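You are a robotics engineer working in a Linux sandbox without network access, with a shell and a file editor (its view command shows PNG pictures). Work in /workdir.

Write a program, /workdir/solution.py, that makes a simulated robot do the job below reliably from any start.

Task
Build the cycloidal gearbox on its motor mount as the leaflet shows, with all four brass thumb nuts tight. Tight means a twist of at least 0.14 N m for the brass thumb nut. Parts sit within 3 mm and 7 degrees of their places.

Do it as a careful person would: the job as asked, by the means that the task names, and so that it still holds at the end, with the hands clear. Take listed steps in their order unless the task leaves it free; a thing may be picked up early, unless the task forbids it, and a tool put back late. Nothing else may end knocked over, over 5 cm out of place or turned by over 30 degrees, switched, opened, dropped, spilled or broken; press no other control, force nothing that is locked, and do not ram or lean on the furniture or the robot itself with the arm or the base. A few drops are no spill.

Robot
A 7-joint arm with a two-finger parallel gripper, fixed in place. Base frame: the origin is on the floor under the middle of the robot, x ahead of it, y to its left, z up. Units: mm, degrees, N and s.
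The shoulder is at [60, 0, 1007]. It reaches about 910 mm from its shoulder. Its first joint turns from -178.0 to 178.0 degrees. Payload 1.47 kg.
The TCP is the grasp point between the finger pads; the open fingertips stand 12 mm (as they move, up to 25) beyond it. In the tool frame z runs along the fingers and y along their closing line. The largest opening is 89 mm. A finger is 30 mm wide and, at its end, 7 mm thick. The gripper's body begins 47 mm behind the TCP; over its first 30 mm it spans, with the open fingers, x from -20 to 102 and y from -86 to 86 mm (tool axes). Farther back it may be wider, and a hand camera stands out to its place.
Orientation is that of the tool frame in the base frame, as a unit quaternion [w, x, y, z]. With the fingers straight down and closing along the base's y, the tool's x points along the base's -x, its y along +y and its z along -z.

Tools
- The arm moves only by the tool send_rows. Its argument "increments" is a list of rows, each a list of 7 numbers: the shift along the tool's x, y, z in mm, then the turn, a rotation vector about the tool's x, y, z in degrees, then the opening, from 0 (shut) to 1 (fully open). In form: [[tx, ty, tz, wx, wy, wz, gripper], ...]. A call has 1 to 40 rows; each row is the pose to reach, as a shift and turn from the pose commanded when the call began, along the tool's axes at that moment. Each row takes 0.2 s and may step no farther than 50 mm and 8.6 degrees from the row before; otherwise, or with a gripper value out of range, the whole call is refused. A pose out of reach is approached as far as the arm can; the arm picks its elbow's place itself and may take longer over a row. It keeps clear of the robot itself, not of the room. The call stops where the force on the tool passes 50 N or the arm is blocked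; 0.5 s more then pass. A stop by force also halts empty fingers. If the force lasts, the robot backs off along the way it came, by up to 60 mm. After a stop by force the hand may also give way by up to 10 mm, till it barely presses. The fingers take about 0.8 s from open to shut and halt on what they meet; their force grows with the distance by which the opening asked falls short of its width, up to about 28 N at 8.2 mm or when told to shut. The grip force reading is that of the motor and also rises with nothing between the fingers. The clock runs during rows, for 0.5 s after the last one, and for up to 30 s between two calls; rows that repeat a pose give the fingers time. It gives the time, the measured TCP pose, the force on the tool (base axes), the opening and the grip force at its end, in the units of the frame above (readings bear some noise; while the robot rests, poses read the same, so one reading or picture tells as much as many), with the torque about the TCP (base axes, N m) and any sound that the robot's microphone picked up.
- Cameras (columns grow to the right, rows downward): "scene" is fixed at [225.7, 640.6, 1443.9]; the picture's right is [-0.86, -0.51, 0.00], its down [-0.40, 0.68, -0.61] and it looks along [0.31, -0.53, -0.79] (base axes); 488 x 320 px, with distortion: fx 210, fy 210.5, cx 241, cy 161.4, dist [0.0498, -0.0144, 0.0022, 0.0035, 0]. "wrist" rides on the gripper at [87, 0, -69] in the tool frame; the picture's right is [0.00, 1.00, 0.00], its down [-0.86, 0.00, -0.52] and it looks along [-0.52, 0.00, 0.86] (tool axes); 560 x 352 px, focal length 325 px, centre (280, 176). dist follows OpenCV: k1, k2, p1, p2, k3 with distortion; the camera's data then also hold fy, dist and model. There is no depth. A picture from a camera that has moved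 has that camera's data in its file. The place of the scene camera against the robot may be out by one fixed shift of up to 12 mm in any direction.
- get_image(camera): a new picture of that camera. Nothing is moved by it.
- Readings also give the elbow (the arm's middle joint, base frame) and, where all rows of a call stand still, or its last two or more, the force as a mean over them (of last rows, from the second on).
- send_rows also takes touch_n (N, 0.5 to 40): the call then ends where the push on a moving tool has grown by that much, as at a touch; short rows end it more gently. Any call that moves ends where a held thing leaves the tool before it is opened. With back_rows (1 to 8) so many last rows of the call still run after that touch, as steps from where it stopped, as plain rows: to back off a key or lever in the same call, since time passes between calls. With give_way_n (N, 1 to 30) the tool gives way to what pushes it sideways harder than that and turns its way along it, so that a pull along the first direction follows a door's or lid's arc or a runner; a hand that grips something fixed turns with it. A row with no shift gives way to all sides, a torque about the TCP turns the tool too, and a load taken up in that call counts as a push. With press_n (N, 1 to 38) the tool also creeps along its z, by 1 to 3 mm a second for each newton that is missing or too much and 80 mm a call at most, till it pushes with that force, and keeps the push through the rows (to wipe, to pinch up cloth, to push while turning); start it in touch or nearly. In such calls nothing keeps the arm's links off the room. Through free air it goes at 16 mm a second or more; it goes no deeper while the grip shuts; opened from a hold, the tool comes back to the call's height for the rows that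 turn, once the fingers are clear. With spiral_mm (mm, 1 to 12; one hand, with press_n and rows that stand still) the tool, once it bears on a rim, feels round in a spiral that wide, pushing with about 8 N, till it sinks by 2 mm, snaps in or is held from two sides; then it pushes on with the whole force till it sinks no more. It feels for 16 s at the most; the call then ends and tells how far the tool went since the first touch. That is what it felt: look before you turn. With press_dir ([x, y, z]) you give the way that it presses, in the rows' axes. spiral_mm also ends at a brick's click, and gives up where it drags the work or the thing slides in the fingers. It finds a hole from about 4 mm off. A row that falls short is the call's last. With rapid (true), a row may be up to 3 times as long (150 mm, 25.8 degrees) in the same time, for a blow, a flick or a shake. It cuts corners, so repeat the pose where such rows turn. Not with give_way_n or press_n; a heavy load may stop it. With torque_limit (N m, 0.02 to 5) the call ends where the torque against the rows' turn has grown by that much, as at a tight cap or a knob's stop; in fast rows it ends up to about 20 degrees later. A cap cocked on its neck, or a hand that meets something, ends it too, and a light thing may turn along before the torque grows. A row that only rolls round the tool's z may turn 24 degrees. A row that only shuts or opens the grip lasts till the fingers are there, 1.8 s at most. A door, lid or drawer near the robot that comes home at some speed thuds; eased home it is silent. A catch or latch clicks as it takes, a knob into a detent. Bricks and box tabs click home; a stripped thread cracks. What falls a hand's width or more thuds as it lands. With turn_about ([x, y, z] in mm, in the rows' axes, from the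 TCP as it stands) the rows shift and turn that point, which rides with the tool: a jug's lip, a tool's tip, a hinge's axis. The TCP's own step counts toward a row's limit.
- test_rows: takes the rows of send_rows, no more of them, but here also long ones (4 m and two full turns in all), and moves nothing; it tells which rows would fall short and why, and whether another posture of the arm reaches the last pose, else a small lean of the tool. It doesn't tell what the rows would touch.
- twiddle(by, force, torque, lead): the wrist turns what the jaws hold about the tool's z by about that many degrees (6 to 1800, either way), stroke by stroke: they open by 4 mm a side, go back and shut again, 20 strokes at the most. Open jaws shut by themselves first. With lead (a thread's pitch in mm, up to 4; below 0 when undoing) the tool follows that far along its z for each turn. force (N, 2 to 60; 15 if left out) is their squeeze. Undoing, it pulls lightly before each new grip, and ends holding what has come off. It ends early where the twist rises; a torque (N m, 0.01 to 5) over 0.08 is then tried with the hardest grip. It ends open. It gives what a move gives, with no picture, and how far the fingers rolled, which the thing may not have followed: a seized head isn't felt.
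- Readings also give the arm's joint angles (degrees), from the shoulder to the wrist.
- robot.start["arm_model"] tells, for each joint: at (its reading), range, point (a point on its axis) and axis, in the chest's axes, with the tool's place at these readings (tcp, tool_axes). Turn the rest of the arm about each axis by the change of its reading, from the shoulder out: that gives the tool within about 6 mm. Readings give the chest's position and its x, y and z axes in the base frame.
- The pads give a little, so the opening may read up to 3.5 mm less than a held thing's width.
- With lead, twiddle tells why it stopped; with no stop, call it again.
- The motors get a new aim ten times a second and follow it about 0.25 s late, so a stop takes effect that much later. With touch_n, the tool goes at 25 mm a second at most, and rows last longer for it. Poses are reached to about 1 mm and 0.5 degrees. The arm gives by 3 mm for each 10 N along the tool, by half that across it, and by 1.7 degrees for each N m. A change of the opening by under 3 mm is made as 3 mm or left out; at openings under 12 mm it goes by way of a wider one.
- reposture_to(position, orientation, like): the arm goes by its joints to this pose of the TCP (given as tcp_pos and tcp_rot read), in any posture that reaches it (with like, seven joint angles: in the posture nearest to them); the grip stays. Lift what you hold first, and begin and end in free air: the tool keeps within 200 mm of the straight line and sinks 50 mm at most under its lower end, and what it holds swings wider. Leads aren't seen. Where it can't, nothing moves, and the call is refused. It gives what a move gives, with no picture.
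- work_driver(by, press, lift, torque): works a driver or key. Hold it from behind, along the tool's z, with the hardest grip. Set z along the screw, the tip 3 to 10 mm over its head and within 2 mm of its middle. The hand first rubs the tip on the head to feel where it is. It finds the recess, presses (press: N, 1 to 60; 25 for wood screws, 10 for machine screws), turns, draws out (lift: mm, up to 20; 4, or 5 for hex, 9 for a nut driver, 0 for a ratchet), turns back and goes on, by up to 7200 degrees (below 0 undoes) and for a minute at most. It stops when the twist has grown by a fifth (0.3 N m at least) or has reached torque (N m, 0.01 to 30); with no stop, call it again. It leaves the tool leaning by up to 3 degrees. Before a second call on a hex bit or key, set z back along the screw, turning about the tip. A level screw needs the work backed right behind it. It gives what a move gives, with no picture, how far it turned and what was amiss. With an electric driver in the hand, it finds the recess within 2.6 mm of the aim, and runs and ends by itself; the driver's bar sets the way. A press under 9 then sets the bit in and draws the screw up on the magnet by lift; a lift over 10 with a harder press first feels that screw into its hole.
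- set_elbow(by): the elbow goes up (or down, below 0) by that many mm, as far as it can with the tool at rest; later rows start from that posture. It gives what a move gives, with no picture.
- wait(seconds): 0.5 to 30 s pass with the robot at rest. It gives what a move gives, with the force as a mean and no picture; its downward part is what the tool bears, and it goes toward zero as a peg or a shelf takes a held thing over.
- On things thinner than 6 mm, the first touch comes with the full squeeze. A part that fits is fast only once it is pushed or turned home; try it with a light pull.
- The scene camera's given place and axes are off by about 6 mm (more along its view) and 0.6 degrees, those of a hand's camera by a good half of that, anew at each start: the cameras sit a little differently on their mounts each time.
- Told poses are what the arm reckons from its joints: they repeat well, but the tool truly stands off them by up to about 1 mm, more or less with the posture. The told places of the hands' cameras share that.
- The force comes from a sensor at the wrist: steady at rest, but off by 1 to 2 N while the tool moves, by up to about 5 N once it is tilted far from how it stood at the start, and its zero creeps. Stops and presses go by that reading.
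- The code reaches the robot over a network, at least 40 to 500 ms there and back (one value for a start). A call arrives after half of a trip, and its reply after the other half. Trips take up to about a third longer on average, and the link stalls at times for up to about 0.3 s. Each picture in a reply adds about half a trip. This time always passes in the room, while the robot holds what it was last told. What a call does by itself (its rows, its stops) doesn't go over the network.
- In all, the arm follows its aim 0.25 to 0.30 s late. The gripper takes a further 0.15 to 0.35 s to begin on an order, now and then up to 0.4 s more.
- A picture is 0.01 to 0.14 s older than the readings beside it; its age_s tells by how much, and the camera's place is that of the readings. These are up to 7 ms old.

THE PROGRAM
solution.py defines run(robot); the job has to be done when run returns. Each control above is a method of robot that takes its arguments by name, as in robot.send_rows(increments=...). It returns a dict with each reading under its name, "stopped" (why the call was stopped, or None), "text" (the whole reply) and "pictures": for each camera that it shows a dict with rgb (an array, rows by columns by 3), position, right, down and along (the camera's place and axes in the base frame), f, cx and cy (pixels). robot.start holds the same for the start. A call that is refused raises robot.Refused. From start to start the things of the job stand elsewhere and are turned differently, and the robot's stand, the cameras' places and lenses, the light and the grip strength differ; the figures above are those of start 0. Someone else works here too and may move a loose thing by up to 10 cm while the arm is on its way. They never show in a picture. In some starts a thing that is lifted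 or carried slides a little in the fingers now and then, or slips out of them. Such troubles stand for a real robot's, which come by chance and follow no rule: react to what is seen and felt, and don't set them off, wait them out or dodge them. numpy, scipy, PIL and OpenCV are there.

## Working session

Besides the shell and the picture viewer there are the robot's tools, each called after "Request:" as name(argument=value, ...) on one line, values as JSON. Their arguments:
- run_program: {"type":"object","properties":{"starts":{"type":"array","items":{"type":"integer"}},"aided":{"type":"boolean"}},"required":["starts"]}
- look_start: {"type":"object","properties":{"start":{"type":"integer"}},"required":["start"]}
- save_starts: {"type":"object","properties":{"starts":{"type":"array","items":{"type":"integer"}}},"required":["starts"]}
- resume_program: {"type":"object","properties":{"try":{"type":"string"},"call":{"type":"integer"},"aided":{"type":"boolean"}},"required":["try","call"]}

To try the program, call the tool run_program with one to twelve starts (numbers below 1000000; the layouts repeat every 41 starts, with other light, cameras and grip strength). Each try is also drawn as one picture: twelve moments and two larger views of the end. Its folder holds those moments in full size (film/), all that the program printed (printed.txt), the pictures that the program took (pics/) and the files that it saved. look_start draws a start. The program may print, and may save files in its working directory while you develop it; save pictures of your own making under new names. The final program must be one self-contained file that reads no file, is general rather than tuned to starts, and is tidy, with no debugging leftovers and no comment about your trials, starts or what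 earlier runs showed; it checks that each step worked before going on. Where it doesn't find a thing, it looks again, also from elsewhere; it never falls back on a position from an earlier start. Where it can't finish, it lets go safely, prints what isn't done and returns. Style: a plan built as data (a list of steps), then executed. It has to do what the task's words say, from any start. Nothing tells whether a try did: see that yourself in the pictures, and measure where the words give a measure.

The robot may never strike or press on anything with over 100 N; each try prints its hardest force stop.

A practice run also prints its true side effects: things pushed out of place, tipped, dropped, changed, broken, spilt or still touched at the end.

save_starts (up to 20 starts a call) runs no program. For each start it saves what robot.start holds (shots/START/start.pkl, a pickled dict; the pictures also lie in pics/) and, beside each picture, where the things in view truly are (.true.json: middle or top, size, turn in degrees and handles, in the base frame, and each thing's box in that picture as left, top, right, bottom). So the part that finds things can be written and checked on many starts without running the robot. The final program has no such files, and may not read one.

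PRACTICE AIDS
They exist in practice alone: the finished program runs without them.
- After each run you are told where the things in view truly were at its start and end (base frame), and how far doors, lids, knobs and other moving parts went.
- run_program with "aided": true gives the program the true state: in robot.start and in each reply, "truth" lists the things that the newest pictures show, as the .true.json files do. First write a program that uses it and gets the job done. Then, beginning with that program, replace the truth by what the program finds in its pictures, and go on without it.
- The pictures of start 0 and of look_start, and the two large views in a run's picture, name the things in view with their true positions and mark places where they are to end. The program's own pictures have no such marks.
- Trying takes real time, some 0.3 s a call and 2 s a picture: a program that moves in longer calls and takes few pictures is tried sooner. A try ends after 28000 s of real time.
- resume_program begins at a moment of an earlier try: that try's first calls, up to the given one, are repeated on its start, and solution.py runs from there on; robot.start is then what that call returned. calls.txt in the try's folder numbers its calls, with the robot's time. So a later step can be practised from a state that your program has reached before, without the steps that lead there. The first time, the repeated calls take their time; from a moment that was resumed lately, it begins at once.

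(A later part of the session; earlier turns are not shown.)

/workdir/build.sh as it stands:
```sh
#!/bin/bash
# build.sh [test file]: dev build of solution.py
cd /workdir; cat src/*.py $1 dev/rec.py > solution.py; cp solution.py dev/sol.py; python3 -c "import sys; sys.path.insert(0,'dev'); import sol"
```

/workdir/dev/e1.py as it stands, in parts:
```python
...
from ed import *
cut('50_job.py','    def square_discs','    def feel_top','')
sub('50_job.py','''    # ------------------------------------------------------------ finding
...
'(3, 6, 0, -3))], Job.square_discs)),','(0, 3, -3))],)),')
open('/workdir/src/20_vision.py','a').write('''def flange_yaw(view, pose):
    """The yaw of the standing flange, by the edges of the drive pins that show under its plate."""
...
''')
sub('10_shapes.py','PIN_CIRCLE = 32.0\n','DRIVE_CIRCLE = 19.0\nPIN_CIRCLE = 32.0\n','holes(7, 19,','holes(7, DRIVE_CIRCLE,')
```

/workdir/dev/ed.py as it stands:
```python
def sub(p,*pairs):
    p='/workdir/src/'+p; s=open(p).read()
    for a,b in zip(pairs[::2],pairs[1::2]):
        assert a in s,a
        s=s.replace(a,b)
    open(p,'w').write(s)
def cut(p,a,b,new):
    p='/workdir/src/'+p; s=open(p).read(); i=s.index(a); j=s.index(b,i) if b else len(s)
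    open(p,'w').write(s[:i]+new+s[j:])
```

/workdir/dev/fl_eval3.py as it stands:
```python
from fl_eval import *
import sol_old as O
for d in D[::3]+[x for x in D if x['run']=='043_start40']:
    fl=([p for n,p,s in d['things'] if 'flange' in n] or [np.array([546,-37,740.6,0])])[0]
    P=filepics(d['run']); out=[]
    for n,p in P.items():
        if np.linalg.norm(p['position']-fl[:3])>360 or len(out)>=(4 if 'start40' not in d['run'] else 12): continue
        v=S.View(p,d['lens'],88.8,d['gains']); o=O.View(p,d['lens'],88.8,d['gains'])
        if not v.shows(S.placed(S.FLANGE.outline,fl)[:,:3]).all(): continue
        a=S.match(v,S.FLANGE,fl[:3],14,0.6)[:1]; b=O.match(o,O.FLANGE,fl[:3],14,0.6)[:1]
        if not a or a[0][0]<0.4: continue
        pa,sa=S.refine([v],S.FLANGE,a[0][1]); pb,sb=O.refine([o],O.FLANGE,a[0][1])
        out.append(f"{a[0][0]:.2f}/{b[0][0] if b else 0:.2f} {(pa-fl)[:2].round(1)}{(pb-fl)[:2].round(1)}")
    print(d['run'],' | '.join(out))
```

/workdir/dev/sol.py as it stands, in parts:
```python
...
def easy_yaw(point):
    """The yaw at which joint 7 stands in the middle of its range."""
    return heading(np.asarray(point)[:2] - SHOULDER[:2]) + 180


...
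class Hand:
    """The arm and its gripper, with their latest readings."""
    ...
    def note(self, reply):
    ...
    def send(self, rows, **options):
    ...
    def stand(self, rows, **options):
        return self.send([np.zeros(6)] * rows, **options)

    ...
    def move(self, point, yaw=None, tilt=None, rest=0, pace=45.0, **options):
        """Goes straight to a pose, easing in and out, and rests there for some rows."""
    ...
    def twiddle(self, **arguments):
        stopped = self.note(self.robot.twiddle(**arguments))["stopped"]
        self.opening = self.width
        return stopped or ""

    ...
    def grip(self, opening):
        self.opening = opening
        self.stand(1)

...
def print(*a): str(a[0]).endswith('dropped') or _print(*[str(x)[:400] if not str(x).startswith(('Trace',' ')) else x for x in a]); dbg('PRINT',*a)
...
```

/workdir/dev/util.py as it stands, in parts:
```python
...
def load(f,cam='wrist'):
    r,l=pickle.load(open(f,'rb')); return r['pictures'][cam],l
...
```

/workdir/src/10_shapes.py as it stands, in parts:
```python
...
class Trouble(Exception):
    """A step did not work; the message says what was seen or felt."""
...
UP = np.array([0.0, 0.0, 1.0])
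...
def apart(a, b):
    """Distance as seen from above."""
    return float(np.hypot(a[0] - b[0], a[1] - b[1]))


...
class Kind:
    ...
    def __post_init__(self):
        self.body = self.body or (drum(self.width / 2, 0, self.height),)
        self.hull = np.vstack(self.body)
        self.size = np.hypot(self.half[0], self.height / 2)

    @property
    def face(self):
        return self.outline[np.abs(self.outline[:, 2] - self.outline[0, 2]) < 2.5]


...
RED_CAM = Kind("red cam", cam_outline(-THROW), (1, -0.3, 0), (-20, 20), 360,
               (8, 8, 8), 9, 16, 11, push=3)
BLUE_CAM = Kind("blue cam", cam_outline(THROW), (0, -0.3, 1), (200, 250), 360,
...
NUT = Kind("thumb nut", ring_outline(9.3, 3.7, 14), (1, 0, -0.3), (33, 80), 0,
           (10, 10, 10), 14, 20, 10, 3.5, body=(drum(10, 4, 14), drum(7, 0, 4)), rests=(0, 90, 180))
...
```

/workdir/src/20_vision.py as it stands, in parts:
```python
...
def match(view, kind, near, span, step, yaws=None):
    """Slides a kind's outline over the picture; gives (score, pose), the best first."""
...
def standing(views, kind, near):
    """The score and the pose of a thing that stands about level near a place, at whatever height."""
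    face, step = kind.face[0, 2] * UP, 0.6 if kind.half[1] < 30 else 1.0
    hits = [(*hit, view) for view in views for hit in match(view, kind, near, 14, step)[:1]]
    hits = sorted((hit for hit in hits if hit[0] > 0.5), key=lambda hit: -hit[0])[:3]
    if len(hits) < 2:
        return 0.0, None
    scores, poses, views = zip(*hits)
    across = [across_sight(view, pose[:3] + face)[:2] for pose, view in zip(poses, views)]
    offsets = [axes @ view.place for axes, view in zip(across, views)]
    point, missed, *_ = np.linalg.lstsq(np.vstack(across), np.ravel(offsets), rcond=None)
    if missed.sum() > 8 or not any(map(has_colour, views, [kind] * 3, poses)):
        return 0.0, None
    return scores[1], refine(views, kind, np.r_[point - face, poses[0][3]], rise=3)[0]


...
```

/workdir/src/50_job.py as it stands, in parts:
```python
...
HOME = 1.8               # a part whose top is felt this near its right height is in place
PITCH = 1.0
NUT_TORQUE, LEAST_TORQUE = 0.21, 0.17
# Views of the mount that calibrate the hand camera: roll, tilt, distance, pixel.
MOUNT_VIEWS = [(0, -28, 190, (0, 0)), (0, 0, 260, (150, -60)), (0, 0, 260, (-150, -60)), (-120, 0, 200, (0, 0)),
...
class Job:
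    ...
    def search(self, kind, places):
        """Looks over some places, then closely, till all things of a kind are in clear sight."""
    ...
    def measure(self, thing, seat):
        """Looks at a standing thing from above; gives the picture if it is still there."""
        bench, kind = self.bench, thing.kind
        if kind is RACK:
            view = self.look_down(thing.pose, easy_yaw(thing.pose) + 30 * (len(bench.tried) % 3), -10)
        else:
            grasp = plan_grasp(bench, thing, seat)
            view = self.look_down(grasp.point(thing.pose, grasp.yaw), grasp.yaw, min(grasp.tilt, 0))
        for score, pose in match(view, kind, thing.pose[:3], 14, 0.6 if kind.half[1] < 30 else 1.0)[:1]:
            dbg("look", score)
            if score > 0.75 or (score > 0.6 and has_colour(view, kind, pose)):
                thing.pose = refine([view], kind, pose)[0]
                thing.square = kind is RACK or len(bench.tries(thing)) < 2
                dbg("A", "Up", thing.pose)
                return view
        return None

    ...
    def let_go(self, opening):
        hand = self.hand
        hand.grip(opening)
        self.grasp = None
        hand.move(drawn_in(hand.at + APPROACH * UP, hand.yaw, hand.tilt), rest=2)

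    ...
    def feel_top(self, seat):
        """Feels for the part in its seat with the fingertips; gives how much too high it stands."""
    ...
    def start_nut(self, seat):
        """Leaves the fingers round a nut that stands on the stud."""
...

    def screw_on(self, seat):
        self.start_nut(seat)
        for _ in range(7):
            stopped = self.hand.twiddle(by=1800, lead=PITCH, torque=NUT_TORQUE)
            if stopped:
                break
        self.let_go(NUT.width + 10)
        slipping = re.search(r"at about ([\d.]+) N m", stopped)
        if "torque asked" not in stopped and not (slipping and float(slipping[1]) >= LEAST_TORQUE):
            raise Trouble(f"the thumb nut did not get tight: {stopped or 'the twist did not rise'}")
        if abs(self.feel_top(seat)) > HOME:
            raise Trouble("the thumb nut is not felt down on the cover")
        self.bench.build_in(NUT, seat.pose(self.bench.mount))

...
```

```bash
cd /workdir && python3 - <<'EOF'
import sys; sys.path.insert(0,'dev')
from ed import sub,cut
sub('10_shapes.py','''        self.size = np.hypot(self.half[0], self.height / 2)
''','''        self.size = np.hypot(self.half[0], self.height / 2)
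        self.fine_step = 0.6 if self.half[1] < 20 else 1.0
''')
sub('20_vision.py','''    face, step = kind.face[0, 2] * UP, 0.6 if kind.half[1] < 30 else 1.0
''','''    face = kind.face[0, 2] * UP
''','match(view, kind, near, 14, step)','match(view, kind, near, 14, kind.fine_step)')
sub('50_job.py','14, 0.6 if kind.half[1] < 30 else 1.0)','14, kind.fine_step)')
EOF
./build.sh; cd dev; sed -i 's/S.match(v,S.FLANGE,fl\[:3\],14,0.6)/S.match(v,S.FLANGE,fl[:3],14,1.0)/' fl_eval3.py; python3 fl_eval3.py | tail -4
```

```text
043_start63 0.82/0.71 [0.  1.7][-0.2  1.7]
043_start66 0.81/0.69 [ 0.9 -0.6][ 1.1 -0.5] | 0.64/0.57 [ 0.7 -0.8][ 0.8 -0.5] | 0.71/0.62 [ 0.9 -0.6][ 0.9 -0.5] | 0.61/0.50 [ 0.7 -0.1][ 0.8 -0.1]
043_start69 0.63/0.56 [-1.4  1.5][-0.9  0.2] | 0.81/0.69 [-0.8 -0.2][-0.9 -0.3] | 0.62/0.54 [ 0.1 -1.7][-0.2 -1.3]
043_start40 0.73/0.45 [-1.4  0.3][-2.1  0.3] | 0.76/0.35 [-0.7 -0.3][-0.5 -0.6] | 0.75/0.41 [-0.2 -0.5][-0.7  0.6] | 0.68/0.36 [0.4 0.7][0.8 1.3] | 0.64/0.37 [-2.2  4. ][-2.9  5.6] | 0.67/0.34 [0.5 1. ][0.9 1.1] | 0.59/0.29 [1.6 0.7][1.9 0.8]
```

Request:
run_program(starts=[40,67,81,122])

```text
start 40: the program ran to its end; ended at 1681 s after 547 calls; force stops 0; side effects: none; picture: runs/044_start40/film.png
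truly, at the start (base frame, mm): red cam middle [445.0, 266.0, 744.0], turned -165.0 degrees; bronze bush middle [779.0, 108.0, 744.0], turned 169.0 degrees; orange lobed disc middle [597.0, 220.0, 744.0], turned 126.0 degrees; blue cam middle [781.0, 164.0, 744.0], turned 48.0 degrees; bronze bush middle [517.0, 156.0, 744.0], turned -46.0 degrees; teal lobed disc middle [656.0, 133.0, 744.0], turned 114.0 degrees; steel ring pin middle [379.0, 453.0, 768.0], turned -49.0 degrees; steel ring pin middle [403.0, 475.0, 768.0], turned -49.0 degrees; dark output flange middle [545.0, -38.0, 766.0], turned 95.0 degrees; square gearbox cover middle [253.0, 352.0, 752.0], turned -63.0 degrees; brass thumb nut middle [587.0, 461.0, 747.0], turned -33.0 degrees; brass thumb nut middle [462.0, 392.0, 747.0], turned -116.0 degrees; brass thumb nut middle [366.0, 238.0, 747.0], turned -35.0 degrees; brass thumb nut middle [283.0, 485.0, 747.0], turned -51.0 degrees
truly, at the end (base frame, mm): steel ring pin middle [521.0, 277.0, 813.0], turned -110.0 degrees; steel ring pin middle [498.0, 286.0, 813.0], turned -81.0 degrees; steel ring pin middle [489.0, 309.0, 813.0], turned -81.0 degrees; steel ring pin middle [498.0, 332.0, 813.0], turned -127.0 degrees; steel ring pin middle [544.0, 332.0, 813.0], turned -84.0 degrees; steel ring pin middle [553.0, 309.0, 813.0], turned -80.0 degrees; steel ring pin middle [544.0, 286.0, 813.0], turned -125.0 degrees; dark output flange middle [521.0, 309.0, 830.0], turned 115.0 degrees; square gearbox cover middle [520.0, 309.0, 840.0], turned -135.0 degrees; brass thumb nut middle [465.0, 309.0, 845.0], turned 11.0 degrees; brass thumb nut middle [578.0, 309.0, 845.0], turned 134.0 degrees; brass thumb nut middle [521.0, 252.0, 845.0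], turned -85.0 degrees; brass thumb nut middle [521.0, 366.0, 845.0], turned -82.0 degrees; wooden pin block middle [362.0, 498.0, 750.0], turned -49.0 degrees; gearbox leaflet middle [670.0, 583.0, 873.0], turned -46.0 degrees; black relay middle [870.0, 28.0, 757.0], turned 47.0 degrees
The gearbox is built and its four thumb nuts are tight.
real s 2128 cpu 62

start 67: the program ran to its end; ended at 2189 s after 504 calls; force stops 0; side effects: none; picture: runs/044_start67/film.png
truly, at the start (base frame, mm): red cam middle [600.0, 383.0, 744.0], turned -173.0 degrees; bronze bush middle [445.0, 172.0, 744.0], turned -139.0 degrees; orange lobed disc middle [546.0, 235.0, 744.0], turned -102.0 degrees; blue cam middle [420.0, 343.0, 744.0], turned 71.0 degrees; bronze bush middle [458.0, 86.0, 744.0], turned -180.0 degrees; teal lobed disc middle [371.0, 144.0, 744.0], turned -7.0 degrees; steel ring pin middle [184.0, 613.0, 768.0], turned -16.0 degrees; steel ring pin middle [213.0, 604.0, 768.0], turned -16.0 degrees; steel ring pin middle [242.0, 596.0, 768.0], turned -16.0 degrees; steel ring pin middle [271.0, 588.0, 768.0], turned -16.0 degrees; steel ring pin middle [193.0, 643.0, 768.0], turned -16.0 degrees; steel ring pin middle [222.0, 635.0, 768.0], turned -16.0 degrees; steel ring pin middle [251.0, 627.0, 768.0], turned -16.0 degrees; steel ring pin middle [280.0, 619.0, 768.0], turned -16.0 degrees; dark output flange middle [369.0, 571.0, 766.0], turned -53.0 degrees; square gearbox cover middle [225.0, 334.0, 752.0], turned 47.0 degrees
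truly, at the end (base frame, mm): steel ring pin middle [344.0, 383.0, 813.0], turned -90.0 degrees; steel ring pin middle [322.0, 392.0, 813.0], turned -82.0 degrees; steel ring pin middle [312.0, 415.0, 813.0], turned 80.0 degrees; steel ring pin middle [344.0, 447.0, 813.0], turned -90.0 degrees; steel ring pin middle [367.0, 438.0, 813.0], turned -86.0 degrees; steel ring pin middle [376.0, 415.0, 813.0], turned 81.0 degrees; steel ring pin middle [367.0, 392.0, 813.0], turned 35.0 degrees; dark output flange middle [345.0, 415.0, 830.0], turned -45.0 degrees; square gearbox cover middle [345.0, 415.0, 840.0], turned 45.0 degrees; brass thumb nut middle [344.0, 358.0, 845.0], turned 104.0 degrees; brass thumb nut middle [344.0, 472.0, 845.0], turned -138.0 degrees; brass thumb nut middle [288.0, 415.0, 845.0], turned -25.0 degrees; brass thumb nut middle [401.0, 415.0, 845.0], turned -35.0 degrees; wooden pin block middle [232.0, 616.0, 750.0], turned -16.0 degrees; gearbox leaflet middle [628.0, 553.0, 873.0], turned -42.0 degrees; black relay middle [693.0, 134.0, 757.0], turned 47.0 degrees
The gearbox is built and its four thumb nuts are tight.
real s 3066 cpu 59

start 81: the program ran to its end; ended at 1747 s after 519 calls; force stops 0; side effects: none; picture: runs/044_start81/film.png
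truly, at the start (base frame, mm): red cam middle [445.0, 266.0, 744.0], turned -165.0 degrees; bronze bush middle [779.0, 108.0, 744.0], turned 169.0 degrees; orange lobed disc middle [597.0, 220.0, 744.0], turned 126.0 degrees; blue cam middle [781.0, 164.0, 744.0], turned 48.0 degrees; bronze bush middle [517.0, 156.0, 744.0], turned -46.0 degrees; teal lobed disc middle [656.0, 133.0, 744.0], turned 114.0 degrees; steel ring pin middle [320.0, 521.0, 768.0], turned -49.0 degrees; steel ring pin middle [340.0, 498.0, 768.0], turned -49.0 degrees; steel ring pin middle [359.0, 476.0, 768.0], turned -49.0 degrees; steel ring pin middle [379.0, 453.0, 768.0], turned -49.0 degrees; steel ring pin middle [344.0, 542.0, 768.0], turned -49.0 degrees; steel ring pin middle [364.0, 520.0, 768.0], turned -49.0 degrees; steel ring pin middle [383.0, 497.0, 768.0], turned -49.0 degrees; steel ring pin middle [403.0, 475.0, 768.0], turned -49.0 degrees; dark output flange middle [545.0, -38.0, 766.0], turned 95.0 degrees; square gearbox cover middle [253.0, 352.0, 752.0], turned -63.0 degrees
truly, at the end (base frame, mm): steel ring pin middle [521.0, 277.0, 813.0], turned -110.0 degrees; steel ring pin middle [499.0, 286.0, 813.0], turned -81.0 degrees; steel ring pin middle [489.0, 309.0, 813.0], turned -80.0 degrees; steel ring pin middle [499.0, 332.0, 813.0], turned -133.0 degrees; steel ring pin middle [521.0, 341.0, 813.0], turned -100.0 degrees; steel ring pin middle [544.0, 332.0, 813.0], turned -81.0 degrees; steel ring pin middle [553.0, 309.0, 813.0], turned -81.0 degrees; steel ring pin middle [544.0, 286.0, 813.0], turned -125.0 degrees; dark output flange middle [521.0, 309.0, 830.0], turned 158.0 degrees; square gearbox cover middle [522.0, 309.0, 840.0],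 turned -135.0 degrees; brass thumb nut middle [578.0, 309.0, 845.0], turned 32.0 degrees; brass thumb nut middle [465.0, 309.0, 845.0], turned 137.0 degrees; brass thumb nut middle [521.0, 252.0, 845.0], turned -82.0 degrees; brass thumb nut middle [521.0, 366.0, 845.0], turned -81.0 degrees; wooden pin block middle [361.0, 497.0, 750.0], turned -49.0 degrees; gearbox leaflet middle [670.0, 583.0, 873.0], turned -46.0 degrees
The gearbox is built and its four thumb nuts are tight.
real s 2584 cpu 63

start 122: the program ran to its end; ended at 1834 s after 522 calls; force stops 0; side effects: none; picture: runs/044_start122/film.png
truly, at the start (base frame, mm): red cam middle [445.0, 266.0, 744.0], turned -165.0 degrees; bronze bush middle [779.0, 108.0, 744.0], turned 169.0 degrees; orange lobed disc middle [597.0, 220.0, 744.0], turned 126.0 degrees; blue cam middle [781.0, 164.0, 744.0], turned 48.0 degrees; bronze bush middle [517.0, 156.0, 744.0], turned -46.0 degrees; teal lobed disc middle [656.0, 133.0, 744.0], turned 114.0 degrees; steel ring pin middle [320.0, 521.0, 768.0], turned -49.0 degrees; steel ring pin middle [340.0, 498.0, 768.0], turned -49.0 degrees; steel ring pin middle [359.0, 476.0, 768.0], turned -49.0 degrees; steel ring pin middle [379.0, 453.0, 768.0], turned -49.0 degrees; steel ring pin middle [344.0, 542.0, 768.0], turned -49.0 degrees; steel ring pin middle [364.0, 520.0, 768.0], turned -49.0 degrees; steel ring pin middle [383.0, 497.0, 768.0], turned -49.0 degrees; steel ring pin middle [403.0, 475.0, 768.0], turned -49.0 degrees; dark output flange middle [545.0, -38.0, 766.0], turned 95.0 degrees; square gearbox cover middle [253.0, 352.0, 752.0], turned -63.0 degrees
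truly, at the end (base frame, mm): steel ring pin middle [521.0, 277.0, 813.0], turned -110.0 degrees; steel ring pin middle [499.0, 286.0, 813.0], turned -80.0 degrees; steel ring pin middle [544.0, 332.0, 813.0], turned -80.0 degrees; steel ring pin middle [553.0, 309.0, 813.0], turned -80.0 degrees; steel ring pin middle [544.0, 286.0, 813.0], turned -126.0 degrees; dark output flange middle [521.0, 309.0, 830.0], turned 115.0 degrees; square gearbox cover middle [521.0, 309.0, 840.0], turned -135.0 degrees; brass thumb nut middle [465.0, 309.0, 845.0], turned 11.0 degrees; brass thumb nut middle [578.0, 309.0, 845.0], turned 131.0 degrees; brass thumb nut middle [521.0, 252.0, 845.0], turned -86.0 degrees; brass thumb nut middle [521.0, 366.0, 845.0], turned -80.0 degrees; wooden pin block middle [361.0, 498.0, 750.0], turned -49.0 degrees; gearbox leaflet middle [670.0, 583.0, 873.0], turned -46.0 degrees
The gearbox is built and its four thumb nuts are tight.
real s 2329 cpu 62
```

```bash
cd /workdir; sed -n '/--- step 19/,/--- step 20/p' runs/044_start67/log.txt | cut -c1-190; echo; grep -h "twid\|step 1[89]\|step 2[01]\|lens" runs/044_start67/log.txt | cut -c1-110; echo; sed -n '/--- step 2 /,/--- step 3/p' runs/044_start40/log.txt | cut -c1-190; grep lens runs/044_start40/log.txt
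```

```text
@423 --- step 19 screw on thumb nut 2
@423 search [('thumb ', 0.0, 256, 479, 747, 0.89), ('thumb ', 0.0, 389, 504, 747, 0.89), ('thumb ', 0.0, 183, 494, 747, 0.87)]
   #424 send t1086.3 [402.3, 414.9, 950.0] F[-0.6, 0.6, 0.1] Mz0.01 w88.8 j3=47.0 j7=-125.3  
   #425 send t1087.2 [402.4, 414.9, 950.1] F[-0.5, 0.5, 0.0] Mz0.0 w88.8 j3=47.0 j7=-125.3  
   #426 repo t1089.0 [402.2, 414.7, 950.4] F[-0.6, 0.7, 0.0] Mz0.0 w88.8 j3=2.6 j7=-135.5  
   #427 send t1090.2 [402.2, 414.7, 949.9] F[-0.6, 0.9, 0.0] Mz0.0 w88.8 j3=2.7 j7=-135.4  
   #428 send t1094.1 [256.7, 480.6, 950.9] F[-0.3, 0.7, 0.0] Mz0.01 w88.8 j3=5.4 j7=-41.5  
@429 look 0.83
@429 A Up [255.55 479.06 740.38   0.  ]
@429 take [255.55 479.06 740.38   0.  ] roll 42.21 tilt 0 0.0 True room 14.25 34 [ 0.    0.   28.59] 0
   #430 send t1097.1 [256.0, 479.1, 828.6] F[-0.4, 0.7, 0.2] Mz0.01 w34.4 j3=2.5 j7=-40.9  
   #431 send t1100.3 [255.6, 479.1, 769.2] F[-0.5, 0.6, 0.2] Mz0.02 w34.4 j3=3.0 j7=-41.3 {'touch_n': 4} 
   #432 send t1101.7 [255.6, 479.1, 769.3] F[-0.5, 0.7, 0.2] Mz0.01 w19.2 j3=3.0 j7=-41.3  
   #433 send t1103.3 [255.4, 478.6, 789.9] F[-0.3, 0.7, -0.7] Mz0.0 w19.2 j3=3.3 j7=-41.3 {'touch_n': 15} 
   #434 send t1105.2 [255.0, 478.9, 892.9] F[-0.5, 0.7, -0.5] Mz0.01 w19.2 j3=4.8 j7=-41.7  
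   #435 send t1108.2 [288.3, 415.4, 894.0] F[-0.5, 0.7, -0.3] Mz0.01 w19.2 j3=-1.4 j7=16.4  
   #436 send t1109.5 [288.5, 414.8, 888.2] F[-0.4, 0.8, -0.3] Mz0.01 w19.2 j3=-1.3 j7=16.3  
   #437 send t1111.1 [288.8, 415.4, 883.7] F[-0.6, 0.5, -0.3] Mz0.01 w19.2 j3=-1.3 j7=16.3  
   #438 send t1113.0 [288.4, 415.8, 873.7] F[-0.8, 0.5, 0.3] Mz0.02 w19.2 j3=-1.1 j7=16.3 {'touch_n': 5.5} row 6: TOUCH
@438 offer [0.06 0.72 6.2 ]
   #439 twid t1174.4 [287.9, 414.9, 870.3] F[-0.6, 0.8, 0.1] Mz0.01 w29.6 j3=11.9 j7=157.5 {'by': 1800, 'lead': 1.0, 'torque': 0.21} 
   #440 twid t1234.3 [288.1, 414.8, 867.8] F[-0.4, 0.5, 0.1] Mz0.0 w29.6 j3=15.4 j7=158.1 {'by': 1800, 'lead': 1.0, 'torque': 0.21} 
   #441 twid t1294.3 [288.6, 415.5, 866.8] F[-0.4, 0.4, 0.5] Mz0.0 w29.6 j3=28.6 j7=8.9 {'by': 1800, 'lead': 1.0, 'torque': 0.21} 
   #442 twid t1362.9 [288.2, 415.1, 866.6] F[-0.6, 0.1, 0.3] Mz0.0 w29.6 j3=16.2 j7=157.1 {'by': 1800, 'lead': 1.0, 'torque': 0.21} 
   #443 twid t1441.7 [288.4, 415.2, 865.5] F[-0.4, 0.1, 0.3] Mz0.0 w29.6 j3=23.2 j7=72.0 {'by': 1800, 'lead': 1.0, 'torque': 0.21} 
   #444 twid t1511.7 [288.1, 415.4, 863.7] F[-0.8, 0.0, 0.2] Mz-0.01 w30.3 j3=49.5 j7=-153.6 {'by': 1800, 'lead': 1.0, 'torque': 0.21} the twist at the wrist rose to the torque asked for
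   #445 send t1512.7 [288.1, 415.4, 863.7] F[-0.8, 0.1, 0.2] Mz-0.01 w30.3 j3=49.5 j7=-153.6  
   #446 send t1514.6 [288.0, 415.6, 924.4] F[-0.8, 0.0, 0.2] Mz0.0 w30.3 j3=52.2 j7=-159.2  
   #447 send t1516.2 [289.0, 415.0, 927.3] F[-0.7, 0.1, 0.3] Mz0.0 w9.2 j3=52.2 j7=-159.8  
   #448 send t1518.8 [288.2, 414.5, 881.9] F[-0.8, 0.0, 0.4] Mz0.0 w9.2 j3=50.8 j7=-155.6 {'touch_n': 3} 
   #449 send t1520.6 [288.3, 414.8, 877.5] F[-0.7, -0.1, 0.7] Mz0.0 w9.2 j3=50.6 j7=-155.1 {'touch_n': 2} row 5: TOUCH
@449 felt -0.04
   #450 send t1521.8 [288.0, 415.1, 927.0] F[-0.5, -0.2, 0.0] Mz0.0 w9.2 j3=52.4 j7=-159.7  
@450 --- step 20 screw on thumb nut 3

@24 lens [ 4.43  7.12  0.63  0.45  0.01  0.19 -0.19  0.16] mount [344.96 414.99 740.38 314.92] 0.62
@402 --- step 18 screw on thumb nut 1
   #415 twid t955.5 [400.8, 414.9, 870.7] F[-0.7, 0.7, 0.2] Mz0.02 w30.7 j3=-4.9 j7=165.2 {'by': 1800, 'lead':
   #416 twid t1025.3 [401.1, 414.5, 867.4] F[-0.4, 0.7, 0.1] Mz0.01 w30.7 j3=-0.8 j7=155.8 {'by': 1800, 'lead'
   #417 twid t1074.3 [401.0, 415.3, 866.7] F[-0.5, 0.5, 0.2] Mz0.01 w29.6 j3=43.4 j7=-120.9 {'by': 1800, 'lead
@423 --- step 19 screw on thumb nut 2
   #439 twid t1174.4 [287.9, 414.9, 870.3] F[-0.6, 0.8, 0.1] Mz0.01 w29.6 j3=11.9 j7=157.5 {'by': 1800, 'lead'
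   #440 twid t1234.3 [288.1, 414.8, 867.8] F[-0.4, 0.5, 0.1] Mz0.0 w29.6 j3=15.4 j7=158.1 {'by': 1800, 'lead':
   #441 twid t1294.3 [288.6, 415.5, 866.8] F[-0.4, 0.4, 0.5] Mz0.0 w29.6 j3=28.6 j7=8.9 {'by': 1800, 'lead': 1
   #442 twid t1362.9 [288.2, 415.1, 866.6] F[-0.6, 0.1, 0.3] Mz0.0 w29.6 j3=16.2 j7=157.1 {'by': 1800, 'lead':
   #443 twid t1441.7 [288.4, 415.2, 865.5] F[-0.4, 0.1, 0.3] Mz0.0 w29.6 j3=23.2 j7=72.0 {'by': 1800, 'lead': 
   #444 twid t1511.7 [288.1, 415.4, 863.7] F[-0.8, 0.0, 0.2] Mz-0.01 w30.3 j3=49.5 j7=-153.6 {'by': 1800, 'lea
@450 --- step 20 screw on thumb nut 3
   #467 twid t1614.2 [344.6, 471.1, 871.3] F[-0.5, 0.1, 0.0] Mz0.0 w29.6 j3=-1.1 j7=163.1 {'by': 1800, 'lead':
   #468 twid t1674.8 [344.4, 472.2, 869.5] F[-0.9, 0.1, 0.0] Mz0.0 w29.6 j3=1.2 j7=154.3 {'by': 1800, 'lead': 
   #469 twid t1720.9 [344.4, 471.7, 868.2] F[-0.6, 0.3, -0.1] Mz-0.01 w29.6 j3=18.5 j7=42.4 {'by': 1800, 'lead
@475 --- step 21 screw on thumb nut 4
   #493 twid t1824.2 [344.5, 358.4, 869.6] F[-0.6, 0.3, -0.4] Mz0.0 w31.1 j3=11.2 j7=158.4 {'by': 1800, 'lead'
   #494 twid t1884.1 [344.3, 357.9, 867.5] F[-0.6, 0.4, -0.3] Mz-0.01 w31.1 j3=16.5 j7=149.4 {'by': 1800, 'lea
   #495 twid t1957.9 [344.6, 358.2, 866.1] F[-0.5, 0.2, -0.3] Mz-0.01 w30.7 j3=17.8 j7=135.8 {'by': 1800, 'lea
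   #496 twid t2031.0 [344.7, 357.9, 864.6] F[-0.5, 0.1, -0.3] Mz0.0 w30.3 j3=19.5 j7=110.9 {'by': 1800, 'lead'
   #497 twid t2110.5 [343.2, 359.0, 864.6] F[-0.6, 0.3, -0.3] Mz0.0 w30.3 j3=21.3 j7=81.1 {'by': 1800, 'lead':
   #498 twid t2179.1 [343.9, 358.4, 863.5] F[-0.6, -0.3, -0.2] Mz0.0 w30.3 j3=22.6 j7=58.5 {'by': 1800, 'lead'

@36 --- step 2 fit red cam
@36 search [('red ca', 0.0, 446, 266, 745, 0.77)]
   #37 send t98.1 [446.6, 266.1, 950.3] F[-0.2, -0.2, -0.1] Mz0.01 w88.9 j3=17.8 j7=155.0  
@38 look 0.87
@38 A Up [444.96 266.48 741.28 196.99]
@38 take [444.96 266.48 741.28 196.99] roll -157.71 tilt 0 0.0 True room 3.64 30 [ 0.    0.   27.59] 0
   #39 send t101.0 [444.8, 266.4, 828.0] F[0.1, 0.0, 0.0] Mz0.01 w29.6 j3=16.8 j7=161.1  
   #40 send t104.1 [445.6, 266.5, 769.4] F[0.0, -0.2, -0.2] Mz0.01 w29.6 j3=14.5 j7=164.1 {'touch_n': 4} 
   #41 send t105.4 [445.2, 266.4, 769.5] F[0.0, 0.0, -0.3] Mz0.0 w16.0 j3=14.5 j7=164.1  
   #42 send t106.9 [445.6, 266.3, 789.8] F[0.0, -0.2, -0.2] Mz0.01 w16.0 j3=15.1 j7=163.0 {'touch_n': 15} 
   #43 send t108.8 [444.8, 267.1, 894.0] F[-0.1, -0.1, -0.2] Mz-0.01 w16.0 j3=16.4 j7=159.5  
   #44 send t112.9 [523.5, 309.0, 893.4] F[-0.1, -0.2, -0.4] Mz-0.01 w16.0 j3=25.6 j7=46.5  
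   #45 send t114.2 [522.6, 308.1, 887.6] F[0.0, -0.1, -0.2] Mz0.0 w16.0 j3=25.4 j7=46.7  
   #46 send t115.8 [523.0, 309.1, 863.2] F[-0.3, 0.0, -0.1] Mz0.01 w16.0 j3=24.7 j7=47.5  
   #47 send t119.0 [523.0, 308.7, 854.5] F[-0.3, -0.4, -0.1] Mz0.0 w16.0 j3=24.4 j7=47.8 {'touch_n': 1.6500000000000001} row 13: TOUCH
@47 offer [ 0.1   0.02 23.2 ]
   #48 send t121.5 [523.0, 308.6, 854.4] F[-1.5, -1.3, 3.7] Mz0.01 w16.0 j3=24.4 j7=47.8 {'press_n': 3, 'press_dir': [-9.198914528085687e-05, -0.00199776426381687, 0.9999980002359722]} 
   #49 send t122.5 [522.9, 308.5, 854.3] F[-0.7, -0.8, 2.4] Mz0.0 w16.0 j3=24.4 j7=47.7  
   #50 send t123.6 [522.6, 308.3, 854.5] F[-0.2, 0.0, -0.1] Mz0.0 w16.0 j3=24.4 j7=47.7  
@50 pressed [-0.3  -0.38 23.2 ]
   #51 send t129.9 [522.5, 307.8, 831.1] F[0.1, -0.1, 0.3] Mz0.0 w16.0 j3=23.5 j7=48.3 {'press_n': 3, 'press_dir': [-9.198914528085687e-05, -0.00199776426381687, 0.9999980002359722], 'spiral
@51 spiral [-0.34 -0.77 -0.2 ]
   #52 send t131.2 [522.4, 307.8, 831.0] F[0.1, -0.1, -0.2] Mz0.0 w21.8 j3=23.5 j7=48.3  
   #53 send t133.0 [522.5, 307.8, 891.5] F[-0.2, -0.1, -0.1] Mz0.0 w21.8 j3=24.8 j7=46.2  
   #54 send t134.5 [521.4, 310.1, 886.5] F[-0.2, 0.0, 0.0] Mz0.0 w11.3 j3=24.7 j7=46.6  
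   #55 send t137.0 [521.9, 309.3, 841.7] F[0.0, -0.4, -0.4] Mz0.0 w11.3 j3=23.3 j7=48.0 {'touch_n': 3} 
   #56 send t138.8 [522.3, 309.4, 836.7] F[-0.2, -0.4, 0.1] Mz-0.02 w11.3 j3=23.1 j7=48.2 {'touch_n': 2} row 6: TOUCH
@56 felt -0.37
   #57 send t139.9 [521.7, 309.5, 887.8] F[-0.1, -0.2, -0.4] Mz-0.01 w11.3 j3=24.2 j7=46.4  
@57 --- step 3 fit bronze bush 1
@23 lens [-2.45 -0.33 -4.53  0.21  0.93  0.2  -0.04  0.16] mount [521.84 309.88 741.28 314.97] 0.92
```

```bash
cd /workdir && python3 - <<'EOF'
import pickle,glob,numpy as np
for d in sorted(glob.glob('runs/044_*')+glob.glob('runs/039_*')+glob.glob('runs/033_*')):
    L=pickle.load(open(d+'/rec.pkl','rb'))
    ff=max(r.get('finger_force',0) for n,k,r in L)
    out=[];cur=[]
    for n,k,r in L:
        if n=='twiddle':
            cur.append(r)
            if r['stopped']: out.append(f"{len(cur)}:{sum(x['fingers rolled'] for x in cur):.0f}/{sum(x['strokes'] for x in cur)}"); cur=[]
    print(d[5:],ff,out)
L=pickle.load(open('runs/044_start67/rec.pkl','rb'))
for n,k,r in L:
    if n=='twiddle': print(r['n'],r['fingers rolled'],r['strokes'],r['tcp_pos'][2],end=' | ')
print([r for n,k,r in L if n=='twiddle'][4]['text'])
EOF
```

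```text
033_start36 28.6 ['3:2163/17', '3:2270/17', '3:2153/18', '3:2178/18']
033_start37 0.2 []
033_start38 28.8 ['3:2441/21', '6:3687/40', '3:2373/21', '3:2871/21']
033_start41 28.8 ['3:2187/17', '3:2167/17', '3:2197/18', '3:2183/17']
033_start42 28.8 ['3:2167/17', '3:2172/17', '3:2187/17', '3:2182/17']
033_start43 28.6 ['3:2148/16', '3:2182/17', '3:2475/21', '4:2478/25']
033_start44 28.5 ['3:2143/16', '3:2177/17', '3:2181/16', '3:2173/17']
033_start45 28.7 ['3:2175/17', '3:2181/17', '3:2172/18', '3:2191/17']
033_start46 28.8 ['3:2168/17', '3:2161/16', '3:2168/17', '3:2187/17']
033_start47 28.6 ['3:2172/17', '3:2165/17', '3:2174/18', '3:2141/16']
033_start48 28.9 ['3:2175/17', '3:2176/17', '3:2175/17', '3:2162/17']
033_start49 25.6 ['4:3012/27', '5:3411/38', '3:2164/17', '3:2171/16']
039_start1038 28.9 ['3:2171/16', '3:2133/17', '3:2248/20', '3:2261/18']
039_start1098 28.7 ['3:2163/17', '3:2167/17', '3:2316/19', '3:2177/17']
039_start50 28.7 ['3:2172/17', '3:2382/19', '3:2249/20', '3:2158/16']
039_start51 28.7 ['3:2186/17', '3:2176/17', '3:2180/16', '3:2238/17']
039_start52 28.8 ['3:2168/17', '3:2157/17', '3:2183/17', '3:2167/17']
039_start53 28.6 ['3:2173/17', '3:2176/17', '3:2176/17', '3:2162/17']
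039_start54 28.6 ['3:2172/17', '3:2132/16', '3:2185/17', '3:2192/17']
039_start55 28.6 ['3:2185/18', '3:2208/18', '3:2603/20', '3:2250/20']
039_start56 28.7 ['3:2167/17', '3:2250/17', '3:2163/17', '3:2183/17']
039_start57 23.6 ['3:2399/19', '3:2512/22', '3:2306/17', '3:2266/17']
039_start58 28.6 ['3:2176/17', '3:2177/17', '3:2211/17', '3:2177/17']
039_start59 28.7 ['3:2173/17', '3:2177/17', '3:2177/17', '3:2163/17']
044_start122 28.7 ['3:2133/17', '3:2166/18', '3:2175/17', '3:2325/20']
044_start40 28.7 ['3:2163/17', '3:2166/17', '3:2176/17', '3:2176/17']
044_start67 25.7 ['3:2415/20', '6:4183/45', '3:2201/18', '6:4678/46']
044_start81 23.7 ['3:2307/19', '4:2731/27', '3:2471/22', '3:2205/18']
415 1060.0 7 870.7 | 416 1070.0 7 867.4 | 417 285.0 6 866.7 | 439 1040.0 7 870.3 | 440 900.0 6 867.8 | 441 449.0 6 866.8 | 442 690.0 9 866.6 | 443 600.0 9 865.5 | 444 504.0 8 863.7 | 467 1050.0 7 871.3 | 468 890.0 6 869.5 | 469 261.0 5 868.2 | 493 1050.0 7 869.6 | 494 890.0 6 867.5 | 495 680.0 8 866.1 | 496 683.0 8 864.6 | 497 691.0 9 864.6 | 498 684.0 8 863.5 | time_s: 1234.3
tcp_pos: [288.1, 414.8, 867.8]
tcp_rot: [-0.007, -0.673, 0.74, 0.003]
contact_force: [-0.4, 0.5, 0.1]
mean force: [-0.5, 0.5, 0.21]
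moment: [-0.08, -0.05, 0.0]
width: 29.6
finger_force: 0.1
joint angles: [45.9, 8.8, 15.4, 124.0, -2.2, 48.2, 158.1]
elbow: [115.9, 78.0, 1289.1]
chest position: [-0.1, -0.2, 1007.0]
chest axes: [[1.0, 0.0, 0.0], [0.0, 1.0, 0.0], [0.0, 0.0, 1.0]]
fingers rolled: 900.0
strokes: 6
```

```bash
cd /workdir && python3 - <<'EOF'
import sys; sys.path.insert(0,'dev')
from ed import sub,cut
sub('10_shapes.py','9, 16, 11, push=3','9, 16, 12.3, push=3')
sub('50_job.py','''NUT_TORQUE, LEAST_TORQUE = 0.21, 0.17
''','''LEAST_TORQUE = 0.16      # N m that each nut has to take
FIRM_TORQUE = 0.21       # N m that it is then given, as far as the fingers do not slip
''')
cut('50_job.py','''        for _ in range(7):
            stopped = self.hand.twiddle''','''        if abs(self.feel_top(seat)) > HOME:''',
'''        for _ in range(5):
            stopped = self.hand.twiddle(by=1800, lead=PITCH, torque=LEAST_TORQUE)
            if stopped:
                break
        slipping = re.search(r"at about ([\\d.]+) N m", stopped)
        tight = "torque asked" in stopped or (slipping and float(slipping[1]) >= LEAST_TORQUE)
        if tight:
            self.hand.twiddle(by=540, lead=PITCH, torque=FIRM_TORQUE)
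        self.let_go(NUT.width + 10)
        if not tight:
            raise Trouble(f"the thumb nut did not get tight: {stopped or 'the twist did not rise'}")
''')
EOF
cat > dev/t_tw4.py <<'EOF'

def run(robot):
    h=Hand(robot); p=h.at.copy()
    def nut():
        T=[t for c in ('scene','wrist') for t in robot.get_image(camera=c).get('truth') or [] if 'nut' in t['name'] and apart(t['centre'],p)<8]
        return (T[0]['yaw'],T[0]['foot_top_z']) if T else None
    print(nut())
    for by,tq in ((1800,0.05),(1800,0.11),(1800,0.14),(1800,0.16),(540,0.21),(1800,0.14),(1800,0.16),(1800,0.16),(540,0.18),(540,0.21),(540,0.21),(540,0.5)):
        r=robot.twiddle(by=by,lead=1.0,torque=tq); print(by,tq,r['fingers rolled'],r['strokes'],r['tcp_pos'][2],nut(),(r['stopped'] or '').replace('the twist at the wrist rose to the torque asked for','ok'))
EOF
./build.sh dev/t_tw4.py
```

```text
(no output)
```

Request:
resume_program(try="044_start67", call=494, aided=true)

```text
start 67: the program ran to its end; ended at 2306 s after 38 calls; force stops 0; side effects: none; picture: runs/045_start67/film.png
truly, at the start (base frame, mm): red cam middle [600.0, 383.0, 744.0], turned -173.0 degrees; bronze bush middle [445.0, 172.0, 744.0], turned -139.0 degrees; orange lobed disc middle [546.0, 235.0, 744.0], turned -102.0 degrees; blue cam middle [420.0, 343.0, 744.0], turned 71.0 degrees; bronze bush middle [458.0, 86.0, 744.0], turned -180.0 degrees; teal lobed disc middle [371.0, 144.0, 744.0], turned -7.0 degrees; steel ring pin middle [184.0, 613.0, 768.0], turned -16.0 degrees; steel ring pin middle [213.0, 604.0, 768.0], turned -16.0 degrees; steel ring pin middle [242.0, 596.0, 768.0], turned -16.0 degrees; steel ring pin middle [271.0, 588.0, 768.0], turned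 -16.0 degrees; steel ring pin middle [193.0, 643.0, 768.0], turned -16.0 degrees; steel ring pin middle [222.0, 635.0, 768.0], turned -16.0 degrees; steel ring pin middle [251.0, 627.0, 768.0], turned -16.0 degrees; steel ring pin middle [280.0, 619.0, 768.0], turned -16.0 degrees; dark output flange middle [369.0, 571.0, 766.0], turned -53.0 degrees; square gearbox cover middle [225.0, 334.0, 752.0], turned 47.0 degrees
truly, at the end (base frame, mm): steel ring pin middle [344.0, 383.0, 813.0], turned -90.0 degrees; steel ring pin middle [322.0, 392.0, 813.0], turned -82.0 degrees; steel ring pin middle [312.0, 415.0, 813.0], turned 80.0 degrees; steel ring pin middle [322.0, 438.0, 813.0], turned 35.0 degrees; steel ring pin middle [376.0, 415.0, 813.0], turned 81.0 degrees; steel ring pin middle [367.0, 392.0, 813.0], turned 35.0 degrees; dark output flange middle [345.0, 415.0, 830.0], turned -45.0 degrees; square gearbox cover middle [345.0, 415.0, 840.0], turned 45.0 degrees; brass thumb nut middle [344.0, 358.0, 845.0], turned 103.0 degrees; brass thumb nut middle [344.0, 472.0, 845.0], turned -138.0 degrees; brass thumb nut middle [288.0, 415.0, 845.0], turned -25.0 degrees; brass thumb nut middle [401.0, 415.0, 845.0], turned -35.0 degrees; wooden pin block middle [232.0, 616.0, 750.0], turned -16.0 degrees; gearbox leaflet middle [628.0, 553.0, 873.0], turned -42.0 degrees; black relay middle [693.0, 134.0, 757.0], turned 47.0 degrees; purple stepper driver middle [742.0, 198.0, 751.0], turned -41.0 degrees
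(-7.0, [839.0, 853.0])
1800 0.05 215.0 4 867.0 (136.0, [838.0, 852.0]) ok
1800 0.11 11.0 2 867.0 (123.0, [838.0, 852.0]) ok
1800 0.14 1.0 2 867.0 (116.0, [838.0, 852.0]) ok
1800 0.16 1.0 2 867.0 (115.0, [838.0, 852.0]) ok
540 0.21 540.0 8 865.7 (112.0, [838.0, 852.0]) 
1800 0.14 60.0 4 865.6 (111.0, [838.0, 852.0]) ok
1800 0.16 31.0 2 865.3 (110.0, [838.0, 852.0]) ok
1800 0.16 261.0 7 863.7 (109.0, [838.0, 852.0]) ok
540 0.18 494.0 7 863.7 (107.0, [838.0, 852.0]) ok
540 0.21 417.0 7 863.6 (106.0, [838.0, 852.0]) ok
540 0.21 540.0 8 863.8 (104.0, [838.0, 852.0]) 
540 0.5 540.0 5 863.7 (103.0, [838.0, 852.0]) 
real s 601 cpu 1
```

```bash
cd /workdir && cat > dev/t_tw4.py <<'EOF'

def run(robot):
    h=Hand(robot); p=h.at.copy()
    def nut():
        T=[t for c in ('scene','wrist') for t in robot.get_image(camera=c).get('truth') or [] if 'nut' in t['name'] and apart(t['centre'],p)<8]
        return (T[0]['yaw']) if T else None
    print(nut())
    for by,tq,lead,f in ((1800,0.14,1,15),*[(1800,0.21,0.05,15)]*4,*[(1800,0.21,0.05,60)]*2,(1800,0.14,0.05,15),(1800,0.16,0.05,15)):
        r=robot.twiddle(by=by,lead=lead,torque=tq,force=f); print(by,tq,f,r['time_s'],r['fingers rolled'],r['strokes'],r['tcp_pos'][2],nut(),(r['stopped'] or '').replace('the twist at the wrist rose to the torque asked for','ok'))
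    h.note(r); h.opening=32; h.move(h.at,easy_yaw(h.at)+60); print('free',[h.stand(1)['moment'][2] for _ in range(3)],nut())
    h.grip(0)
    for k in range(8):
        r=h.send([[0,0,0,0,0,2.*(i+1)] for i in range(6)]); print(r['moment'][2],r['finger_force'],r['contact_force'],nut())
    h.grip(32); print(nut())
EOF
./build.sh dev/t_tw4.py
```

```text
(no output)
```

Request:
resume_program(try="044_start67", call=494, aided=true)

```text
start 67: the program ran to its end; ended at 2352 s after 64 calls; force stops 0; side effects: none; picture: runs/046_start67/film.png
truly, at the start (base frame, mm): red cam middle [600.0, 383.0, 744.0], turned -173.0 degrees; bronze bush middle [445.0, 172.0, 744.0], turned -139.0 degrees; orange lobed disc middle [546.0, 235.0, 744.0], turned -102.0 degrees; blue cam middle [420.0, 343.0, 744.0], turned 71.0 degrees; bronze bush middle [458.0, 86.0, 744.0], turned -180.0 degrees; teal lobed disc middle [371.0, 144.0, 744.0], turned -7.0 degrees; steel ring pin middle [184.0, 613.0, 768.0], turned -16.0 degrees; steel ring pin middle [213.0, 604.0, 768.0], turned -16.0 degrees; steel ring pin middle [242.0, 596.0, 768.0], turned -16.0 degrees; steel ring pin middle [271.0, 588.0, 768.0], turned -16.0 degrees; steel ring pin middle [193.0, 643.0, 768.0], turned -16.0 degrees; steel ring pin middle [222.0, 635.0, 768.0], turned -16.0 degrees; steel ring pin middle [251.0, 627.0, 768.0], turned -16.0 degrees; steel ring pin middle [280.0, 619.0, 768.0], turned -16.0 degrees; dark output flange middle [369.0, 571.0, 766.0], turned -53.0 degrees; square gearbox cover middle [225.0, 334.0, 752.0], turned 47.0 degrees
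truly, at the end (base frame, mm): steel ring pin middle [322.0, 392.0, 813.0], turned -82.0 degrees; steel ring pin middle [344.0, 447.0, 813.0], turned -90.0 degrees; steel ring pin middle [367.0, 438.0, 813.0], turned -86.0 degrees; steel ring pin middle [376.0, 415.0, 813.0], turned 81.0 degrees; steel ring pin middle [367.0, 392.0, 813.0], turned 35.0 degrees; dark output flange middle [345.0, 415.0, 830.0], turned -45.0 degrees; square gearbox cover middle [345.0, 415.0, 840.0], turned 45.0 degrees; brass thumb nut middle [344.0, 358.0, 845.0], turned 102.0 degrees; brass thumb nut middle [344.0, 472.0, 845.0], turned -138.0 degrees; brass thumb nut middle [288.0, 415.0, 845.0], turned -25.0 degrees; brass thumb nut middle [401.0, 415.0, 845.0], turned -35.0 degrees; wooden pin block middle [232.0, 616.0, 750.0], turned -16.0 degrees; gearbox leaflet middle [628.0, 553.0, 873.0], turned -42.0 degrees; black relay middle [693.0, 134.0, 757.0], turned 47.0 degrees; purple stepper driver middle [742.0, 198.0, 751.0], turned -41.0 degrees
-7.0
1800 0.14 15 1918.7 233.0 4 867.7 115.0 ok
1800 0.21 15 1947.1 206.0 4 867.7 114.0 ok
1800 0.21 15 2009.8 493.0 8 867.1 111.0 
1800 0.21 15 2077.0 594.0 8 865.3 108.0 
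1800 0.21 15 2140.7 569.0 8 864.8 106.0 
1800 0.21 60 2208.7 970.0 6 864.6 104.0 
1800 0.21 60 2287.9 599.0 8 864.0 102.0 
1800 0.14 15 2300.7 2.0 2 863.5 102.0 ok
1800 0.16 15 2315.1 29.0 2 863.5 102.0 ok
free [0.0, 0.0, 0.0] 102.0
0.04 25.1 [-0.5, 0.5, 0.2] 102.0
0.06 24.7 [0.5, 0.2, -0.2] 102.0
0.08 24.7 [-0.8, 0.2, -0.3] 102.0
-0.01 24.3 [-0.8, -0.4, 0.6] 102.0
0.16 24.6 [-0.6, -0.1, -0.4] 102.0
0.02 25.1 [-0.7, 0.1, -0.5] 102.0
0.06 25.1 [-0.6, -0.4, -0.1] 102.0
0.09 24.4 [-1.2, 0.4, -0.3] 102.0
102.0
real s 730 cpu 1
```

```bash
cd /workdir && python3 - <<'EOF'
import sys; sys.path.insert(0,'dev')
from ed import sub,cut
cut('50_job.py','LEAST_TORQUE = 0.16','# Views of the mount that',
'''TIGHT = 0.14             # N m that each nut has to take
FIRM = 0.3               # N m toward which it is then worked, as far as the fingers do not slip
''')
cut('50_job.py','''    def screw_on(self, seat):''','''        if abs(self.feel_top(seat)) > HOME:''',
'''    def turn_nut(self, torque, lead, calls):
        """Turns the nut between the fingers on; tells whether the twist rose to the torque."""
        for _ in range(calls):
            stopped = self.hand.twiddle(by=1800, lead=lead, torque=torque)
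            slipping = re.search(r"at about ([\\d.]+) N m", stopped)
            if "torque asked" in stopped or (slipping and float(slipping[1]) >= torque):
                return True
        return False

    def screw_on(self, seat):
        self.start_nut(seat)
        tight = self.turn_nut(TIGHT, PITCH, 6)
        if tight:
            self.turn_nut(FIRM, PITCH / 20, 4)
        self.let_go(NUT.width + 10)
        if not tight:
            raise Trouble(f"the twist on the thumb nut did not rise to {TIGHT} N m")
''')
EOF
./build.sh
```

```text
(no output)
```

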